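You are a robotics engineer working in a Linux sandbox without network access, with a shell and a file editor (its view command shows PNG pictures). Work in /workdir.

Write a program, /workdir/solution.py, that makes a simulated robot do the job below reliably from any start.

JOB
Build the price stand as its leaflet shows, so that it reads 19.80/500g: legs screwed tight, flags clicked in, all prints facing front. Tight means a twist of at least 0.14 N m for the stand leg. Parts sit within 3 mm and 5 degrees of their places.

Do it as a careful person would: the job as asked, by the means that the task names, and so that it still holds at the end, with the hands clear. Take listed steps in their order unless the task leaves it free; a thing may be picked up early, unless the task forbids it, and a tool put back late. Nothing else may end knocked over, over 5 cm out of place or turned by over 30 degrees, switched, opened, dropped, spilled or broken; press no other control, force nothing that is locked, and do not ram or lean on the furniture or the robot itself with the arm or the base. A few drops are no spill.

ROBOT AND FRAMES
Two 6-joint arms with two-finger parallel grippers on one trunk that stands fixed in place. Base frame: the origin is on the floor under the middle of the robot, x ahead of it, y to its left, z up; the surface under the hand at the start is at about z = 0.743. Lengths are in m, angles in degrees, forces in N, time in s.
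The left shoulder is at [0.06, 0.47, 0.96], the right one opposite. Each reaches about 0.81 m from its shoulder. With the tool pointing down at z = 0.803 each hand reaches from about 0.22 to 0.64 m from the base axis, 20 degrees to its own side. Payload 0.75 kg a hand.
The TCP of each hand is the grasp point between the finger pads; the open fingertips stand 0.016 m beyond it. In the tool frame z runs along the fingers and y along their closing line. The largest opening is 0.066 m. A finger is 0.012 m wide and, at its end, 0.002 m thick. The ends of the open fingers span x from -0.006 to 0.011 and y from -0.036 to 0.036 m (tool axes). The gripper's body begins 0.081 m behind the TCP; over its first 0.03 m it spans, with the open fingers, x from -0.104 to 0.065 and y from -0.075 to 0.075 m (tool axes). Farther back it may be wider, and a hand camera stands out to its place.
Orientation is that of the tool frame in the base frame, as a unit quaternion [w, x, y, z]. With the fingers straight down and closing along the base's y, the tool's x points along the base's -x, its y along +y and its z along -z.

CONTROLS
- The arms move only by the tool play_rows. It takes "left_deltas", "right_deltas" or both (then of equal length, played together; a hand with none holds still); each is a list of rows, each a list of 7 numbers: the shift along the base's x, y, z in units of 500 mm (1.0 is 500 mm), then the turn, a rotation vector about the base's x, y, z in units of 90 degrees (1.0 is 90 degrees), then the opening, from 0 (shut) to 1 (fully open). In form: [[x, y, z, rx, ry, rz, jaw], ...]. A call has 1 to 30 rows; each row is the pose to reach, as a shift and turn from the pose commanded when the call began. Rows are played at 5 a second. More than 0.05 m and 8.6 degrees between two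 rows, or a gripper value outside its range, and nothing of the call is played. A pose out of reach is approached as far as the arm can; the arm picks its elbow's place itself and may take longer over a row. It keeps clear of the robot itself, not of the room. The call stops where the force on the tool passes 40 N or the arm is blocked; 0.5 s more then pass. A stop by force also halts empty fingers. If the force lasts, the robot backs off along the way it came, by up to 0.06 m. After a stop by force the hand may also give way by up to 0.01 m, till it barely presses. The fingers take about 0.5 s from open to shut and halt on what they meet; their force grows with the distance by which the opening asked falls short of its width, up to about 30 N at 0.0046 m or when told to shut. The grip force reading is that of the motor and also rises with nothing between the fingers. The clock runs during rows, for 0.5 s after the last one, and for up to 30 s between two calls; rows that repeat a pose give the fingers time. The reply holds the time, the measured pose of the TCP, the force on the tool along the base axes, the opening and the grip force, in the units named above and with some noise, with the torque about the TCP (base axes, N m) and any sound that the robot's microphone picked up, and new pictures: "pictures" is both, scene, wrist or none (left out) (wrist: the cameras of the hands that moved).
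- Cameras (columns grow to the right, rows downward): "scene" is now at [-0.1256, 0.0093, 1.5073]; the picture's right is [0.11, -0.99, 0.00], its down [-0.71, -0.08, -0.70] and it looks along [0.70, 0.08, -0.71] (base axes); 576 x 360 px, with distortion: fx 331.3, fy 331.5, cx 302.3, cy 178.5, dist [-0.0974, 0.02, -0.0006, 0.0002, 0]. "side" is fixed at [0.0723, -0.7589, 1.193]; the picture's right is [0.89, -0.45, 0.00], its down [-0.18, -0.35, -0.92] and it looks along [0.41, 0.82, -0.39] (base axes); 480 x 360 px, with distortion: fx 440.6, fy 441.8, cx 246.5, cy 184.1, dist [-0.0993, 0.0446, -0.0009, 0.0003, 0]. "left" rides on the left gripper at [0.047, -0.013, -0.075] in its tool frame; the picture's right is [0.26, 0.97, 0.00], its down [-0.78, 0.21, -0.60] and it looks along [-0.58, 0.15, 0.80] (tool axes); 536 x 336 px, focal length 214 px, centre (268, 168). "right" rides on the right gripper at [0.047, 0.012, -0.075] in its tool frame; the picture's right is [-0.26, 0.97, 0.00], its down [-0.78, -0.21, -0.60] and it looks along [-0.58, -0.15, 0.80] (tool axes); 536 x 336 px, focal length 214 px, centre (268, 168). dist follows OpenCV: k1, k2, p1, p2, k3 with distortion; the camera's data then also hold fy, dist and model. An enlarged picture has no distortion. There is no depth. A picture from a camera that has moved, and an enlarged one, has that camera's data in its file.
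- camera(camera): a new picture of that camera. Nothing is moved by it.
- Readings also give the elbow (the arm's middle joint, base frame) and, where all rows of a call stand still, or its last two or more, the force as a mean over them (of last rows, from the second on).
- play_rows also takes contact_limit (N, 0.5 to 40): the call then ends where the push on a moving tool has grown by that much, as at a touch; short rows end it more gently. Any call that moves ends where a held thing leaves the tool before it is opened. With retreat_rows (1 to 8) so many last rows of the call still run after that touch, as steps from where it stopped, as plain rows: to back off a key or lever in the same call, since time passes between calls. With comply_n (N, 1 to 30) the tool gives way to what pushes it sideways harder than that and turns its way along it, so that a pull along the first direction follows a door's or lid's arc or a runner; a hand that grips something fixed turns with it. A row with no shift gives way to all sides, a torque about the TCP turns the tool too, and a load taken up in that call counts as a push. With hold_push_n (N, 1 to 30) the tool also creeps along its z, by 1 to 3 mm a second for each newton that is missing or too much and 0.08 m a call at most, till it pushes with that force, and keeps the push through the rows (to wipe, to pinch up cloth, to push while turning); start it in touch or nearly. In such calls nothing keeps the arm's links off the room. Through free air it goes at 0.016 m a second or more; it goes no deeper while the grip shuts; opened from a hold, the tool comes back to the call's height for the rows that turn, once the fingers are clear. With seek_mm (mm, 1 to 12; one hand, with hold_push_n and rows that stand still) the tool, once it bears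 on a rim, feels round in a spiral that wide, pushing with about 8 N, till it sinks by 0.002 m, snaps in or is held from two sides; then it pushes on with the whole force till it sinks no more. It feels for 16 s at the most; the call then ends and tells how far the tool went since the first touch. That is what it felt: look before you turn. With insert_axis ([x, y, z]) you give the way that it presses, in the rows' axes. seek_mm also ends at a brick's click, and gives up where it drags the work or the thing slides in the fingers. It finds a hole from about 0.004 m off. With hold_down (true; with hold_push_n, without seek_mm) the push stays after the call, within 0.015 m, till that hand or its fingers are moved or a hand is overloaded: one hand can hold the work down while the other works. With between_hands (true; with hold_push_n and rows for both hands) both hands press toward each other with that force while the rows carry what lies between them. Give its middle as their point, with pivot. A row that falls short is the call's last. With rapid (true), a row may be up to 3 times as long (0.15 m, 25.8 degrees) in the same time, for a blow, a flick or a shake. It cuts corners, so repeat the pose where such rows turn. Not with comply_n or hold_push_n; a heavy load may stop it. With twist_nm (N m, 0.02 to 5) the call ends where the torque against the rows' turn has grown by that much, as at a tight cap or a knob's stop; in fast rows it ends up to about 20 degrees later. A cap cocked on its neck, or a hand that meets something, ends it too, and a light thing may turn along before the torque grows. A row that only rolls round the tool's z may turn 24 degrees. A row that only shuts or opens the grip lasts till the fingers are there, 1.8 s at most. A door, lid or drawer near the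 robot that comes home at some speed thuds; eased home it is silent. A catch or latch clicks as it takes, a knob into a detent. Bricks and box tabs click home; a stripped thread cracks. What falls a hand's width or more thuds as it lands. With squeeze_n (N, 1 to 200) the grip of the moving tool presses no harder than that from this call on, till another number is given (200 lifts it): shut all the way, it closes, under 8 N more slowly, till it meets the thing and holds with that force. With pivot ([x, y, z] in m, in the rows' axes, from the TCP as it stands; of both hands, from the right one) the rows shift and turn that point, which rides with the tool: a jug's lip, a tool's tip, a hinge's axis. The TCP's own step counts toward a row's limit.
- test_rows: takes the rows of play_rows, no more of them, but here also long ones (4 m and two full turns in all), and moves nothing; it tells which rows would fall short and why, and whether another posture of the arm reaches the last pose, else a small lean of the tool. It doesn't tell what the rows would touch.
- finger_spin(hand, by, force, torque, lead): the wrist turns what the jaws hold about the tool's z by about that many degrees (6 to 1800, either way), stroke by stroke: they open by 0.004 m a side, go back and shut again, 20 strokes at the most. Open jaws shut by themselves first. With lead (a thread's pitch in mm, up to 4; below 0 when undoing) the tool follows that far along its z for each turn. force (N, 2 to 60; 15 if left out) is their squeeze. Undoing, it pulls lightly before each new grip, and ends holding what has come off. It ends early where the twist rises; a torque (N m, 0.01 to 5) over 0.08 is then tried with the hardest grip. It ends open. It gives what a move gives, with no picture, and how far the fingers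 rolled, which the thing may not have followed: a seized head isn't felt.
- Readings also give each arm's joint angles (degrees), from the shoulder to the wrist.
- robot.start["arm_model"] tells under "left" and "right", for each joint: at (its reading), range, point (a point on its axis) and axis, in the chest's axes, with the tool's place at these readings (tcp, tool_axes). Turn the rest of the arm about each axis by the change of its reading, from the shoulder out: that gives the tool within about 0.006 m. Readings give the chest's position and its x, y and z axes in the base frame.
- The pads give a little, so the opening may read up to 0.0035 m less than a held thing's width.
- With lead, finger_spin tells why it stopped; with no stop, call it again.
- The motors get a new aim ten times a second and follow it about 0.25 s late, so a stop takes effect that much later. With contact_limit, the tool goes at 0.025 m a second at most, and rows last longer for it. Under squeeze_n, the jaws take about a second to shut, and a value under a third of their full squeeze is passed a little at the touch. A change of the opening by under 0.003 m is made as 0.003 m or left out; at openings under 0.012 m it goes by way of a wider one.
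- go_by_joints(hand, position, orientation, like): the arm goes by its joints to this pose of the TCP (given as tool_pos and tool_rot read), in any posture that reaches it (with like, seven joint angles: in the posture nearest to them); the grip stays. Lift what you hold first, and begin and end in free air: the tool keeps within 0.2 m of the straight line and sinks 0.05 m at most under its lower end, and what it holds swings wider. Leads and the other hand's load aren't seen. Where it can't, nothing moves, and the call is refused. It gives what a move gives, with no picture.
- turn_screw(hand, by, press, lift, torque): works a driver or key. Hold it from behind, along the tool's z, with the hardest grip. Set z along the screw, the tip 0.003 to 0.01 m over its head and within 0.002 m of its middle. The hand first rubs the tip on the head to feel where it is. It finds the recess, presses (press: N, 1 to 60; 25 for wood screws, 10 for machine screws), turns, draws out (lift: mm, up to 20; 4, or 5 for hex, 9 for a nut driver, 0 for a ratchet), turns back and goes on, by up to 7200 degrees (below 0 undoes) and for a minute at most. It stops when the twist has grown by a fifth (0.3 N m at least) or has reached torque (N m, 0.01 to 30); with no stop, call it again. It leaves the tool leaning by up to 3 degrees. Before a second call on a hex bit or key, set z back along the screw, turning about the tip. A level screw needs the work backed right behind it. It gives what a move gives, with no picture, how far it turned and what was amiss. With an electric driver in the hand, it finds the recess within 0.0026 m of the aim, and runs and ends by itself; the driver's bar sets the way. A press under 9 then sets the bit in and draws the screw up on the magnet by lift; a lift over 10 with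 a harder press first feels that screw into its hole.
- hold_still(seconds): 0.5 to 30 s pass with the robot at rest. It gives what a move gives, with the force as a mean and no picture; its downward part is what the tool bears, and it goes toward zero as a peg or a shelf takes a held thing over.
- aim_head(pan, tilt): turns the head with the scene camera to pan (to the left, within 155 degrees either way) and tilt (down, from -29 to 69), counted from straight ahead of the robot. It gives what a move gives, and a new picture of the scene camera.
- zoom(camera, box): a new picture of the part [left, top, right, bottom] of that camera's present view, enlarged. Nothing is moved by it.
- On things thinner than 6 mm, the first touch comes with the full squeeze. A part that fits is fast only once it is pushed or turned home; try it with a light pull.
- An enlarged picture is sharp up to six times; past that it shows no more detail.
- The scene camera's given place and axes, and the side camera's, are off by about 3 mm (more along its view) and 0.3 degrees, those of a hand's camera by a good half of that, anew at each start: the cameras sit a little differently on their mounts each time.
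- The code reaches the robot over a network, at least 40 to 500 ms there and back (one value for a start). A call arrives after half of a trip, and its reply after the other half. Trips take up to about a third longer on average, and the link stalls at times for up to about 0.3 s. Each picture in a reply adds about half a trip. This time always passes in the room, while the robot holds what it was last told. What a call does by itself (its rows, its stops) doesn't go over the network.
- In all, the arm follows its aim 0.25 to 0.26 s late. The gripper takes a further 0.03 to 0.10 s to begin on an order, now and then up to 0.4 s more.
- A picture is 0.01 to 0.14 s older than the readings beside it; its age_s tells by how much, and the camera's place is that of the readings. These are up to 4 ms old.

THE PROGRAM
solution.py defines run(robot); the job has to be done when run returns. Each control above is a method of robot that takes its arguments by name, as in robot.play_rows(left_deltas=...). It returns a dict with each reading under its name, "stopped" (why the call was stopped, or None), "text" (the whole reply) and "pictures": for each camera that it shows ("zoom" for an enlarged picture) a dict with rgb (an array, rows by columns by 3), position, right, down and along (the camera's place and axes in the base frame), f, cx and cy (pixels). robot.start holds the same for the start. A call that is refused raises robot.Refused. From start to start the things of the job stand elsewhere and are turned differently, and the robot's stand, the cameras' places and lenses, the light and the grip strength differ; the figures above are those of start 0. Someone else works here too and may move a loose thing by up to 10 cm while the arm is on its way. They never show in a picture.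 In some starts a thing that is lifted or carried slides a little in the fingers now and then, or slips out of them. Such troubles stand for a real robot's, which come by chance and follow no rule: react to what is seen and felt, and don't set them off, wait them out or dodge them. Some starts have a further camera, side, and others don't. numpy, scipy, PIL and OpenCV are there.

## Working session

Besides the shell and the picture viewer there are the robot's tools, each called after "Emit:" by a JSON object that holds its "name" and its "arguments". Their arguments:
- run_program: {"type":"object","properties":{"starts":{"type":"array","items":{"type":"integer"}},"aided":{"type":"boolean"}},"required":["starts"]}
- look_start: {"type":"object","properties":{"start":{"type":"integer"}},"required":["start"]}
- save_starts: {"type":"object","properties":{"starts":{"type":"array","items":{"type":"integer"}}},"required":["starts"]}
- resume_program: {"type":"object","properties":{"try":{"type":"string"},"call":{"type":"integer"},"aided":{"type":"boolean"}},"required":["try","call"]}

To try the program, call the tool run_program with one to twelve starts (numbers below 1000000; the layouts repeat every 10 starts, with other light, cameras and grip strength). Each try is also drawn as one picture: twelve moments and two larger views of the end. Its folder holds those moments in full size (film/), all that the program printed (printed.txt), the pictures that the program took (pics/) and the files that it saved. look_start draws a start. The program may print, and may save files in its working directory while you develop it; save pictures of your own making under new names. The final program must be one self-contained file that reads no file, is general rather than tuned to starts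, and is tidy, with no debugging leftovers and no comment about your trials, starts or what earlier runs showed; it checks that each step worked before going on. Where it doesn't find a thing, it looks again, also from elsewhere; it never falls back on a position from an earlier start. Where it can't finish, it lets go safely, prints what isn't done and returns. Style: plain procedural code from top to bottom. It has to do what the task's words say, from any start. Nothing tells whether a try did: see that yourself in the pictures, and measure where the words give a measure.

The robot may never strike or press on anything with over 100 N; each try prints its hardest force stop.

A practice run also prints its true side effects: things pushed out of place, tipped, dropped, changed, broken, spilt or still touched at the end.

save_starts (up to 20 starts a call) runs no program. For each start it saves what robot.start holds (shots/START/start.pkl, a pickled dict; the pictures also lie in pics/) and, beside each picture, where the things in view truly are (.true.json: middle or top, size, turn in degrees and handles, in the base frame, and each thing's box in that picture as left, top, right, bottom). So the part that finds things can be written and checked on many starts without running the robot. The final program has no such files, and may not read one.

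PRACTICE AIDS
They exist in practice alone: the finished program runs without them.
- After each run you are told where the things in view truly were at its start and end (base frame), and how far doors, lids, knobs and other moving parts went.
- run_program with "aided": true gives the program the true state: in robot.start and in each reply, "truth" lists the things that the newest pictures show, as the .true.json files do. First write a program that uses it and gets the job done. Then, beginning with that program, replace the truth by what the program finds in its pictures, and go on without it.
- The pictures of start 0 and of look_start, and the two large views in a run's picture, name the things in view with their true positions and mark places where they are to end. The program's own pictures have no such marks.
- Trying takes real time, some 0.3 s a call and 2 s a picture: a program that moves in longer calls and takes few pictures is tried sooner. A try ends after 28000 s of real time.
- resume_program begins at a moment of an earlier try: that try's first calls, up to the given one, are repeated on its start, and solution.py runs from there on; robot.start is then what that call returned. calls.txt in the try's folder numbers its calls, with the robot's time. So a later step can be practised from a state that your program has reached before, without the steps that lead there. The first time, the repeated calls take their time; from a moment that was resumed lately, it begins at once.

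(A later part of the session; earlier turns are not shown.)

```bash
cd /workdir; cat src/p6.py
```

```text
# ---------------------------------------------------------------------------- looking round

SEARCH_ORDER = (["card"], ["star"], ["round"], ["rail"], ["foot"], ["tile44", "tile30", "tile16"],
                ["leg"])
# Points for a hand's camera to look at, each with the directions to look from.
VANTAGES = (((0, 170, 0), ((-0.1, 0.1, 1), (-0.4, 0.3, 1))),
            ((0, -170, 0), ((-0.1, -0.1, 1), (-0.4, -0.3, 1))),
            ((190, 0, 0), ((0.1, 0.3, 1), (0, 0.6, 1), (0, 0, 1), (-0.2, 0.9, 1))),
            ((190, 0, 0), ((0.1, -0.3, 1), (0, -0.6, 1), (-0.2, -0.9, 1))),
            ((0, 0, 0), ((0.3, 0.5, 1), (0.3, -0.5, 1), (0, 0.7, 1), (0, -0.7, 1))),
            ((-120, 0, 0), ((0.3, 0, 1), (0, 0, 1))),
            ((100, 290, 0), ((0, 0, 1), (-0.3, 0, 1))), ((100, -290, 0), ((0, 0, 1), (-0.3, 0, 1))))


def round_about(point, radius):
    return point + radius * np.vstack([np.eye(3), -np.eye(3)])


def look(camera, points, most=6.0, last=None):
    return track_all(snap(camera, box_round(camera, points, most)), last)


def inspect(name, hand):
    """Looks at a part with the head and a hand. False if they show that it is not there."""
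    points = round_about(middle(name), shape_of(name)["radius"] + 12)
    looks = [look(camera, points, 4, name) for camera in ("scene", hand + " camera")]
    return max((supports[name] for supports in looks if name in supports), default=1) > 0.55


def aim_head(point):
    """Turns the head to a point that is given in the robot's base frame."""
    way = point - 1000 * np.array(state["lens"]["scene"]["position"])
    reply = note(state["robot"].aim_head(pan=float(np.arctan2(way[1], way[0]) / DEG),
                                         tilt=float(np.arctan2(-way[2], np.hypot(*way[:2])) / DEG)))
    note_fixed_camera("scene", reply["pictures"]["scene"])


def find_board(near):
    """Looks for the board round a point of the base frame and ties the robot's base to it."""
    before = where("base")
    add_node("base", "board", np.eye(4))
    aim_head(near)
    view = snap("scene", (0, 0) + state["lens"]["scene"]["rgb"].shape[1::-1])
    edges = SHAPES["board"]["edges"]
    edges = edges[(edges[:, 8] > 0.9) & (edges[:, 2] < 13)][::30]

    def score(d, cov):
        T = pose(d[:, :3], rot(d[:, 3:]))
        on, along = (project(view, apply(T, edges[:, :3] + k * edges[:, 3:6]))[0] for k in (0, 1))
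        return edge_agreement(view, on, unit(along - on), 2.0 if cov is None else 1.0).mean(1)

    grid = np.meshgrid(np.arange(-135, 180, 9), np.arange(-270, 270, 9), 0, 0, 0,
                       np.arange(-15, 16, 2.5))
    grid = np.reshape(grid, (6, -1)).T * LOOSE + np.r_[near, 0, 0, 0]
    scores = np.concatenate([score(d, None) for d in np.array_split(grid, 20)])
    cov = np.diag((LOOSE * (6, 6, 6, 0, 0, 1.2)) ** 2)
    tries = np.array([search(score, grid[k], cov, 4, 100) for k in np.argsort(-scores)[:12]])
    d = tries[score(tries, cov).argmax()]
    add_node("base", "board", inv(pose(d[:3], rot(d[3:]))))
    loosen("base", LOOSE * (8, 8, 4, 0.05, 0.05, 1), np.eye(4))
    view["balls"] = robot_balls()
    fit = track(view, "board")
    if not fit or fit["support"] < 0.6:
        nodes["base"]["T"] = before
        return False
    for x in (-90, 90):
        for y in (-140, 140):
            track(snap("scene", box_round("scene", round_about(np.array([x, y, 0]), 130))), "board")
    return True


def look_from(point, directions, distance=290):
    """Takes a free hand's camera to where it sees a point clear of its fingers."""
    options, boxes = [], obstacles()
    for hand in (hand for hand in HANDS if not arms[hand]["held"]):
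        for k, direction in enumerate(unit(np.array(directions, float))):
            across = unit(np.cross(direction, (0.3, 1, 0.1)))
            axes = np.c_[across, np.cross(across, direction), -direction]
            eye = pose(point + distance * direction, axes)
            eyes = eye @ turn(EZ, np.arange(0, 360, 15) * DEG) @ turn(EX, -14 * DEG)
            tools = eyes @ inv(nodes[hand + " camera"]["T"])
            q = joints_at(hand, tools)
            fine = joint_room(q) > 3 * DEG
            if fine.any():
                room = clearance(hand, q[fine], tool_balls(hand, 10), boxes, False)
                effort = np.abs(q[fine] - arms[hand]["q"]).sum(1) / 8
                cost = k + effort - SIDE[hand] * point[1] / 200
                options += [(c, hand, T) for c, T, r in zip(cost, tools[fine], room) if r > 25]
    for _, hand, T in sorted(options, key=lambda option: option[0])[:4]:
        make_room(hand)
        arms[hand]["jaw"] = 0.0
        if travel(hand, T):
            return hand + " camera"
    return None


def all_in_place():
    """Looks over the board and its loose parts with the head, and marks those that have gone."""
    view = snap("scene", box_round("scene", WORK_AREA))
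    fit = track(view, "board")
    if fit and fit["count"] > 100 and fit["support"] < 0.5:
        state["search"] = True
        return False
    for name in [name for name in parts if known(name) and not held(name)
                 and (parent_of(name) == "board" or name == "rail")]:
        still = np.diag((0.3 * SLIDING) ** 2)
        fit = fit_edges([view], printed_shape(name), where(name), middle(name), still,
                        screens(name))
        if fit and fit["support"] < 0.7:
            if look("scene", corners(name), 5, name).get(name, 1) < 0.5:
                lose(name)
    return not state["search"]


def lose(name):
    """Notes that a part is not where it was thought to be, and has to be looked for."""
    if held(name):
        arms[parent_of(name)]["held"] = None
        drop_part(name)
    else:
        parts[name]["lost"] = True
    state["search"] = True


def survey(least=0):
    """Looks for all missing parts: with the head, and then with the hands from other places."""
    for hand in HANDS:
        park(hand)
    fit = track(snap("scene", box_round("scene", WORK_AREA)), "board")
    if not fit or fit["support"] < 0.6:
        find_board(inv(where("base"))[:3, 3])
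    all_in_place()
    views = [("scene", WORK_AREA.mean(0), WORK_AREA)] * any(map(missing, COUNTS))
    for k in range(len(VANTAGES) + 1):
        for camera, point, region in views:
            view = snap(camera, box_round(camera, region))
            track_all(view)
            for kinds in SEARCH_ORDER:
                find_in(view, kinds, point)
        if k == len(VANTAGES) or (k >= least and not any(map(missing, COUNTS))):
            break
        point = np.array(VANTAGES[k][0], float)
        camera = look_from(point, VANTAGES[k][1])
        views = [(camera, point, round_about(point, 170))] * bool(camera)
    state["search"] = False


# ---------------------------------------------------------------------------- taking and putting

def holds(name):
    """Tells whether a part is still between the fingers, and gives it up for lost if not."""
    opening = arms[parent_of(name)]["opening"]
    if opening < max(parts[name]["width"] - 6, 1.5):
        lose(name)
    return name in parts


def shut_on(name, hand, width, grasp, square):
    """Shuts the fingers. A part that they meet swings from the grasp's angle to the square one."""
    arm, shift = arms[hand], (inv(where(hand)) @ where(name) @ grasp)[:3, 3] * (1, 0, 1)
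    set_jaw(hand, 0)
    if not max(width - 4.5, 1.5) < arm["opening"] < width + 6:
        set_jaw(hand, width + 2 * FINGER_GAP + 4)
        lose(name)
        return False
    part = parts[name]
    part.update({"width": width, "came from": (parent_of(name), nodes[name]["T"], part["seated"])})
    put_part(name, part["kind"], where(hand) @ pose(shift) @ inv(square),
             LOOSE * (1.5, 0.6, 1.5, 2, 4, 2), hand, where(hand) @ pose(FINGERTIP))
    arm.update(held=name, aim=None)
    return True


def grip(name, step, still_right=lambda: True):
    """Brings a hand's fingers round a part, looking on the way, and shuts them on it."""
    hand, arm, start = step["hand"], arms[step["hand"]], where(name)
    grasp, square = inv(start) @ step["tool"], inv(start) @ step["square"]

    def tool(back):
        return where(name) @ grasp @ up(-back)

    def still_good():
        if not inspect(name, hand):
            lose(name)
        if not known(name) or not still_right() or angle(inv(start) @ where(name)) > 1:
            return False
        way, balls = joints_at(hand, tool(np.array([0, 8, 16, 30]))), tool_balls(hand, arm["jaw"])
        return (joint_room(way).min() > -3 * DEG
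                and clearance(hand, way, balls, obstacles([name]), False).min() > -1.5)

    def move_to(back):
        return advance(hand, tool(back)) and still_good()

    def correct(back, tolerance):
        return miss_of(hand, tool(back)) < tolerance or move_to(back)

    parts[name]["failed grasps"].append((hand, step["tool"]))
    make_room(hand)
    arm["jaw"] = min(step["width"] + 2 * FINGER_GAP, FULL_OPENING)
    if not travel(hand, tool(BACK_OFF)) or not all_in_place():
        return False
    if (still_good() and correct(BACK_OFF, 4.5) and move_to(16) and correct(16, 4.5)
            and move_to(0) and correct(0, 1.4)
            and shut_on(name, hand, step["width"], grasp, square)):
        return True
    slide(hand, where(hand) @ up((inv(where(hand)) @ step["tool"])[2, 3] - BACK_OFF), 8)
    return False


def way_out(name):
    """The least shift after which a gripped part can rise without lifting what juts out over it."""
    hand, (parent, place, seated) = parent_of(name), parts[name]["came from"]
    points = apply(where(parent) @ place, OUTLINES[parts[name]["kind"]][:, :3])

    def way(shift):
        return np.vstack([np.linspace(0, shift, 4), np.linspace(shift, shift + LIFT * EZ, 6)])

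    def part_passes(shift):
        depths = np.array([(half - np.abs(apply(T, points + way(shift)[:, None]))).min(2).max(1)
                           for T, half in solids([name])])
        return (depths <= np.maximum(depths[:, :1] + 1, -3.5)).all()

    def hand_passes(shift):
        q = joints_at(hand, pose(way(shift)) @ where(hand))
        if joint_room(q).min() < -3 * DEG:
            return False
        room = clearance(hand, q, tool_balls(hand, arms[hand]["opening"]), obstacles([name]), False)
        return room.min() > min(room[0] - 0.5, 0.3)

    none, bearings = np.zeros(3), rot(np.outer(np.arange(0, 360, 30) * DEG, EZ)) @ EX
    lengths = () if seated or part_passes(none) else range(8, 49, 8)
    shifts = (length * bearing + EZ for length in lengths for bearing in bearings)
    return next((shift for shift in shifts if part_passes(shift) and hand_passes(shift)), none)


def take(name, step, still_right):
    """Grips a part and lifts it; a part that does not come is let go again."""
    hand = step["hand"]
    if not grip(name, step, still_right):
        return False
    start, shift = where(hand), way_out(name)
    if shift.any():
        slide(hand, pose(shift) @ start, 3)
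    slide(hand, pose(shift + LIFT * EZ) @ start)
    if not holds(name):
        return False
    if where(hand)[2, 3] < start[2, 3] + LIFT / 2:
        slide(hand, start, free=False)
        let_go(name, *parts[name]["came from"])
        return False
    parts[name]["failed grasps"] = []
    inspect(name, hand)
    return True


def best_alike(name, goal):
    """Of the poses that are as good as the goal, the one that suits the holding hand best."""
    hand, options = parent_of(name), alike(parts[name]["kind"], goal)
    widths, leeway = np.outer((parts[name]["width"], HELD_LEEWAY), np.ones(len(options)))
    costs = stance_costs(hand, options @ inv(nodes[name]["T"]), widths, leeway, obstacles([name]))
    return options[costs.argmin()]


def guard_rail(hand):
    """Holds shut fingers just over the end tile on a hand's own side, so that the rail cannot tip
    off its legs when the other hand pushes on its far end."""
    tile, angles = part_for("yuan" if hand == "left" else "weight"), np.arange(-60, 61, 10) * DEG
    leans = pose(R=rot([(x, y, 0) for x in angles for y in angles]))[:, None]
    ways = (leans @ turn(EY, np.pi) @ turn(EZ, np.arange(0, 360, 30) * DEG)).reshape(-1, 4, 4)
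    spot = pose((POCKET_X, 100 * SIDE[hand], RAIL_TOP - POCKET_DEPTH + 56 + GUARD_GAP))
    ways = spot @ up(5 * np.abs(ways[:, 2, 0])) @ ways @ pose(-FINGERTIP)
    shut, leeway = np.outer((-2 * FINGER_GAP, 0), np.ones(len(ways)))
    costs = stance_costs(hand, where("rail") @ ways, shut, leeway, obstacles([tile]))
    way, arms[hand]["jaw"] = ways[costs.argmin()], 0.0
    if np.isfinite(costs.min()) and travel(hand, where("rail") @ way @ up(-BACK_OFF)):
        for back in (16, 0):
            look(hand + " camera", round_about(apply(where("rail"), spot[:3, 3]), 70), 4)
            slide(hand, where("rail") @ way @ up(-back))


def put(name, parent, place, depth):
    """Lowers the held part into its place, which lies so deep under a rim, and lets it go."""
    hand, end = parent_of(name), shape_of(name)["corners"][::2]
    parts[name]["failed places"].append(where(parent) @ place)
    place = inv(where(parent)) @ best_alike(name, where(parent) @ place)

    def tool(height):
        return where(parent) @ up(height) @ place @ inv(nodes[name]["T"])

    def offset():
        return (apply(inv(where(parent)) @ where(name), end) - apply(place, end)).mean(0)

    def watch():
        """Looks how the part lies in the fingers and over its place. False if it is gone."""
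        if name not in parts or not holds(name):
            return False
        loosen(name, LOOSE * (0.2, 0, 0.2, 0, 0.4, 0), where(hand) @ pose(FINGERTIP))
        spot = apply(where(parent) @ up(depth) @ place, end)
        points = np.vstack([round_about(spot.mean(0), 35), spot, corners(name)])
        for camera in ("scene", hand + " camera"):
            look(camera, points, 5, name)
        return True

    def lower(height, reach):
        """Goes down to a height over the place, and feels round if something bears the part."""
        slide(hand, tool(height), 3, free=False)
        if depth and holds(name) and offset()[2] > max(height + 3.5, 3.5):
            turns, radii = np.arange(18) * np.pi / 4, np.r_[np.linspace(0.5, reach, 16), 1, 0]
            ring = pose(np.c_[radii * np.cos(turns), radii * np.sin(turns), 0 * radii])
            postures = trimmed(hand, ring @ tool(offset()[2] - 5))
            if joint_room(postures).min() > -4 * DEG:
                follow(hand, postures, free=False)
            if parent != "board":
                loosen("foot", 0.5 * SLIDING)
        return name in parts and holds(name) and offset()[2] < max(height + 4, 4)

    make_room(hand)
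    arrived = travel(hand, tool(depth + 20))
    if not holds(name) or not arrived or not all_in_place() or not watch():
        return False
    if parent == "rail" and SIDE[hand] * place[1, 3] > HOLE_Y - 5 and not arms[OTHER[hand]]["held"]:
        guard_rail(OTHER[hand])
    for attempt in range(6 if depth else 2):
        for k in range(3):
            if not slide(hand, tool(depth + 3), 5, hop=5 * (k + attempt > 0)) or not watch():
                return False
            if np.hypot(*offset()[:2]) < (0.9 if depth else 3):
                break
        stages = (depth - 7, -3) if depth else (-2,)
        down = all(lower(height, 2 + attempt / 3) for height in stages)
        if not watch():
            slide(hand, where(hand) @ up(-BACK_OFF), 8)
            return False
        if down and offset()[2] < 4:
            parts[name]["failed places"] = []
            let_go(name, parent, place, depth > 0)
            return True
    slide(hand, tool(depth + 20))
    return False


def let_go(name, parent, place, seated):
    """Stops pushing, opens the fingers and backs off; then looks whether the part has stayed."""
    hand, arm = parent_of(name), arms[parent_of(name)]
    send({hand: [command_for(hand, stance(hand))]})
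    pin_down(name, parent, place, seated)
    if parent != "board":
        loosen("foot", 0.3 * SLIDING)
    arm["held"] = None
    set_jaw(hand, parts[name]["width"] + 2 * FINGER_GAP + 12 * (name == "card"))
    slide(hand, where(hand) @ up(-BACK_OFF), 8)
    if not inspect(name, hand):
        lose(name)


def put_back(name):
    """For want of a better place, puts a part where it came from, or else down right below."""
    hand, (parent, place, seated) = parent_of(name), parts[name]["came from"]
    end = heel(parts[name]["kind"], where(parent) @ place)[:3, 3]
    depth = max(terrain(end[None], [parent])[0] - end[2], 6) if seated else 0
    for _ in range(3):
        if held(name) and state["search"]:
            survey()
        if held(name):
            put(name, parent, place, depth)
    if held(name):
        ends, others = corners(name), [other for other in parts if not held(other)]
        points = np.vstack([ends, (ends[:, None] + ends).reshape(-1, 3) / 2])
        slide(hand, up((terrain(points, others) - points[:, 2]).max()) @ where(hand), 4, free=False)
        let_go(name, "board", where(name), False)


# ---------------------------------------------------------------------------- screwing
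# The twist that is read includes the wrist's own friction, so it has to lie well over the
# 0.14 N m asked for. A leg is run down by its shaft; its wide flange lets the fingers twist harder.

TIGHT_TWIST, SCREW_PUSH, SCREW_GAP = 0.24, 4.0, 12.0
SHAFT, FLANGE = dict(height=38, width=18, step=7.5), dict(height=11, width=28, step=2.5)


def stroke_options(name, axis, hold):
    """The longest clockwise stroke about a leg: its hand and tool poses about the leg's axis."""
    boxes, best = obstacles([name]), (0, None, None)
    yaws = turn(EZ, -np.arange(0, 720, hold["step"]) * DEG)
    for hand in HANDS:
        balls = tool_balls(hand, hold["width"] + SCREW_GAP)
        for tilt in (0, -7, 7, -14, 14, -22, 22, -30, 30):
            tools = yaws @ up(hold["height"]) @ turn(EY, (180 + tilt) * DEG)
            tools = tools @ pose(-FINGERTIP + 5 * EZ)
            q = joints_at(hand, axis @ tools)
            fine = joint_room(q) > 2 * DEG
            if fine.any():
                fine[fine] = clearance(hand, q[fine], balls, boxes, False) > 2.5
            first = 0
            for k in range(1, len(q)):
                if not (fine[k] and fine[k - 1] and np.abs(q[k] - q[k - 1]).max() < 15 * DEG):
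                    first = k
                worth = min(k - first, 32) / (1 + abs(tilt) / 12)
                if worth > best[0] and k - first > 8:
                    best = (worth, hand, tools[first:k + 1])
    return best[1:]


def stroke(hand, tools, **options):
    """Turns a hand through these poses while it pushes down. Tells whether it was stopped."""
    postures = trimmed(hand, tools)
    if joint_room(postures).min() < -4 * DEG:
        return True
    commands = commands_along(hand, postures, -SCREW_PUSH * EZ)
    arms[hand]["aim"] = None
    return bool(send({hand: commands + commands[-1:]}, **options))


def tighten(hand, axis):
    """Turns on by small steps. Returns the greatest twist that the hand has kept up, in N m."""
    most = 0
    for _ in range(5):
        stroke(hand, (axis @ turn(EZ, -3.5 * DEG) @ inv(axis) @ where(hand))[None])
        replies = [note(state["robot"].hold_still(seconds=0.5)) for _ in range(2)]
        moment = np.mean([reply[hand + "_moment"] for reply in replies], 0)
        most = max(most, -moment @ links(hand, arms[hand]["q"])[6][:3, 2])
        if most > TIGHT_TWIST + 0.02:
            break
    return most


def wind(name, stud, hold):
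    """Turns a leg, stroke by stroke, till it sits on the foot. Returns the twist that it bore."""
    def axis():
        return pose(apply(where("foot"), (0, stud, FOOT_TOP + 1)))

    hand, tools = stroke_options(name, axis(), hold)
    if hand is None:
        return 0
    arm, opening, turned, most, seated = arms[hand], hold["width"] + SCREW_GAP, 0, 0, False
    make_room(hand)
    arm["jaw"] = opening
    if not travel(hand, axis() @ tools[0] @ up(-BACK_OFF)) or not all_in_place():
        return 0
    if not inspect(name, hand):
        lose(name)
        return 0
    slide(hand, axis() @ tools[0] @ up(-16))
    while not seated and turned < 2200:
        inspect(name, hand)
        if not advance(hand, axis() @ tools[0]):
            break
        set_jaw(hand, 0)
        if not -5 < arm["opening"] - hold["width"] < 3:
            set_jaw(hand, opening)
            lose(name)
            break
        stopped = stroke(hand, axis() @ tools[1:], twist_nm=0.09)
        most = tighten(hand, axis()) if stopped else 0
        k = angle(inv(axis() @ tools) @ where(hand)).argmin()
        turned += max(k * hold["step"], 150)
        set_jaw(hand, opening)
        loosen(name, LOOSE * (0.1, 0.1, 1.2, 0.3, 0.3, 0))
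        loosen("foot", 1.5 * SLIDING)
        if stopped:
            inspect(name, hand)
        height = nodes[name]["T"][2, 3] - FOOT_TOP
        seated = most > 0.11 and height < 2.2
        postures = trimmed(hand, axis() @ tools[k::-1])
        if not seated and (joint_room(postures).min() < -4 * DEG or not follow(hand, postures)):
            break
    slide(hand, where(hand) @ up(-BACK_OFF - 15), 8)
    return most * seated


def screw(name, stud):
    return any(known(name) and wind(name, stud, hold) > TIGHT_TWIST
               for hold in (SHAFT, FLANGE, FLANGE))


# ---------------------------------------------------------------------------- clicking the flags in

def click_flags():
    """Pushes both flags down at once, since a push on one end alone would tip the rail."""
    def height(name):
        return (inv(where("rail")) @ where(name))[2, 3]

    flags = dict(zip(HANDS, ("star", "round") if where("rail")[1, 1] > 0 else ("round", "star")))
    knocks, pushed = state["knocks"], False
    for h, (hand, name) in enumerate(flags.items()):
        place = where("rail") @ PLACES[name][1]
        costs, tools, _ = grasp_costs(GRASPS[name], place, obstacles([name]))
        k = costs[h].argmin()
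        tool = where(name) @ inv(place) @ tools[h, k]
        step = dict(hand=hand, tool=tool, square=tool, width=GRASPS[name]["width"][k])
        if not np.isfinite(costs[h, k]) or not grip(name, step):
            break
        upright = pose((0, PLACES[name][1][1, 3], height(name)))
        slide(hand, where("rail") @ upright @ inv(nodes[name]["T"]), 3, free=False)
    else:
        postures, pushed = {hand: arms[hand]["q"] for hand in HANDS}, True
        for force in range(6, 63, 4):
            if (state["snaps"] < 2 or force < 20) and state["knocks"] < knocks + 3:
                send({hand: [command_for(hand, q, 0, -force * EZ)] * 2
                      for hand, q in postures.items()})
        send({hand: [command_for(hand, arms[hand]["q"])] * 2 for hand in HANDS})
    for name in flags.values():
        if held(name) and holds(name):
            look("scene", corners(name), 5, name)
            if height(name) < RAIL_TOP + 7:
                let_go(name, "rail", up(-1) @ PLACES[name][1], True)
    down = all(known(name) and height(name) < RAIL_TOP + 1 for name in flags.values())
    return pushed and (state["snaps"] >= 2 or down)


# ---------------------------------------------------------------------------- the card's lean

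MOST_LEAN = 1.6


def card_lean():
    """Looks afresh how far the card's middle is behind the middle of its slot."""
    pin_down("card", "rail", PLACES["card"][1], True)
    if look("scene", round_about(middle("card"), 130), 5, "card").get("card", 0) < 0.55:
        lose("card")
    return apply(inv(where("rail")), middle("card"))[0] - SLOT_X


def straighten_card():
    """The card can lean in its slot. Fingers that nearly shut round its top stand it upright;
    if it tips over again as they open, they try a little farther to the other side."""
    place = where("rail") @ PLACES["card"][1]
    costs, tools, _ = grasp_costs(GRASPS["card"], place, obstacles(["card"]))
    h, k = np.unravel_index(costs.argmin(), costs.shape)
    hand, grasp = HANDS[h], inv(where("rail")) @ tools[h, k]
    make_room(hand)
    arms[hand]["jaw"] = 32.0
    if not np.isfinite(costs[h, k]) or not travel(hand, tools[h, k] @ up(-BACK_OFF)):
        return
    if all(inspect("card", hand) and slide(hand, where("rail") @ grasp @ up(-back))
           for back in (22, 0)):
        shift = 0
        for opening in (16, 11):
            set_jaw(hand, opening)
        for _ in range(8):
            for opening in (6.5, 11):
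                set_jaw(hand, opening)
                note(state["robot"].hold_still(seconds=1))
            lean = card_lean()
            if not 0.6 < abs(lean) < 4:
                break
            shift -= 0.5 * np.sign(lean)
            slide(hand, where("rail") @ pose(shift * EX) @ grasp, 1)
        set_jaw(hand, 32)
    slide(hand, where("rail") @ grasp @ up(-BACK_OFF), 8)


def stand_card_upright():
    for _ in range(4):
        if not is_seated("card") or abs(card_lean()) < MOST_LEAN:
            return is_seated("card")
        straighten_card()
    return is_seated("card") and abs(card_lean()) < MOST_LEAN
```

```bash
cd /workdir; cat tmp/logic.py; ls runs/054_start267/ov | tail -8
```

```text
"""kinematic dry run: perfect robot, no vision"""
from dev import *
import os, traceback
os.makedirs('/workdir/tmp/w',exist_ok=True)
class Bot:
    n=0; Refused=ValueError
    def hold_still(s,**k): return {}
def setup(s):
    st,no,pa,ar=pickle.load(open('/workdir/data/found%d.pkl'%s,'rb'))
    for a,b in ((state,st),(nodes,no),(parts,pa),(arms,ar)): a.clear(); a.update(b)
    state.update(daring=False,robot=Bot(),snaps=0,knocks=0,search=False,reply=dict(clock=0),progress=lambda i,d:(log('PROGRESS',i,d),OUT.append('%s%s'%(i.replace(' ','')[:5],'' if d or i=='straight' else '!!'))))
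    for h in HANDS:
        T=pose((270,430*SIDE[h],1090))@turn(EY,180*DEG); sol.note_joints(h,joints_for(h,T)); arms[h].update(held=None,opening=66,jaw=66,command=None,aim=None,trim=np.zeros(6)); nodes[h]['T']=np.eye(4)
OUT=[]; EXPECT=[0]; PLACE={}
def send(commands,**o):
    state['robot'].n+=1; state['reply']['clock']+=1+0.2*len(list(commands.values())[0])
    for h,c in commands.items():
        q=joints_for(h,c[-1]); assert joint_room(q)>-5*DEG,q/DEG
        sol.note_joints(h,q)
        if not arms[h]['held'] or arms[h]['jaw']>0: arms[h]['opening']=arms[h]['jaw']
    if 'twist_nm' in o:
        for n in parts:
            if parent_of(n)=='foot' and n.startswith('leg') and np.linalg.norm(middle(n)-where(list(commands)[0])[:3,3])<60: nodes[n]['T'][2,3]=12.5
        return 'torque'
    if len(commands)==2: state['snaps']+=1
def set_jaw(h,o,**k):
    arms[h]['jaw']=float(np.clip(o,0,66)); arms[h]['opening']=arms[h]['jaw'] or EXPECT[0]-1
sol.note=lambda r:r; sol.send=send; sol.set_jaw=set_jaw; sol.command_for=lambda h,q,*a,**k: links(h,q)[6]
sol.look=lambda *a,**k:{}; sol.all_in_place=lambda: True; sol.tighten=lambda h,a:0.2 if EXPECT[0]==18 else 0.3
def survey(*a,**k):
    for h in HANDS: sol.park(h)
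    state['search']=False
sol.survey=survey
_grip,_screw,_put,_let=sol.grip,sol.wind,sol.put,sol.let_go
def grip(n,step,*a): EXPECT[0]=step['width']; OUT.append(step['hand'][0]); return _grip(n,step,*a)
def screw(*a): EXPECT[0]=a[2]['width']; r=_screw(*a); OUT.append('w%.1f'%r); return r
def put(n,parent,place,depth): PLACE[n]=place; return _put(n,parent,place,depth)
def let_go(n,*a):
    _let(n,*a)
    if n in PLACE: nodes[n]['T']=PLACE.pop(n).copy()
    elif n in('star','round'): nodes[n]['T']=PLACES[n][1]@up(-1.6)
sol.grip,sol.wind,sol.put,sol.let_go=grip,screw,put,let_go
_click,_str=sol.click_flags,sol.straighten_card
LEAN=[0]
def click():
    r=_click(); LEAN[0]=3.3; return r
def straighten():
    n=state['robot'].n; _str()
    if state['robot'].n>n+3: LEAN[0]=0; OUT.append('S')
def look(cam,pts,most=6,last=None):
    if last=='card' and parent_of('card')=='rail': nodes['card']['T']=PLACES['card'][1]@turn(EY,LEAN[0]*DEG)
    return {last:1}
sol.look=look
sol.click_flags,sol.straighten_card=click,straighten
_gd=sol.guard_rail
def guard(h):
    n=state['robot'].n; _gd(h); OUT.append('G%d/%.0f'%(state['robot'].n-n,np.degrees(np.arccos(-where(h)[2,2]))))
sol.guard_rail=guard
_wo=sol.way_out
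def way_out(n):
    r=_wo(n)
    if r.any(): OUT.append('OUT%s'%r[:2].round())
    return r
sol.way_out=way_out
hook_moves(); trace('lose','plan','grip','put','screw','click_flags','set_aside','clear_way','fit')
_tr=sol.travel
def travel(*a):
    r=_tr(*a)
    if not r: log('  TRAVEL FAILED',*map(fmt,a)); OUT.append('T?')
    return r
sol.travel=travel; hook_progress(lambda i,d: state['progress'](i,d))
if __name__=='__main__':
    for s in [int(a) for a in sys.argv[1:]] or range(30,40):
        os.makedirs('/workdir/tmp/w/%d'%s,exist_ok=True); os.chdir('/workdir/tmp/w/%d'%s); open('log.txt','w'); setup(s); OUT.clear(); t=time.time()
        try: OUT.append(str(sol.build()))
        except Exception: print(traceback.format_exc()[-700:])
        print(s,' '.join(OUT),'%.0fs'%(time.time()-t),flush=True)
0061.pkl
0061_scene.jpg
0062.pkl
0062_left.jpg
0068.pkl
0068_scene.jpg
0069.pkl
0069_scene.jpg
```

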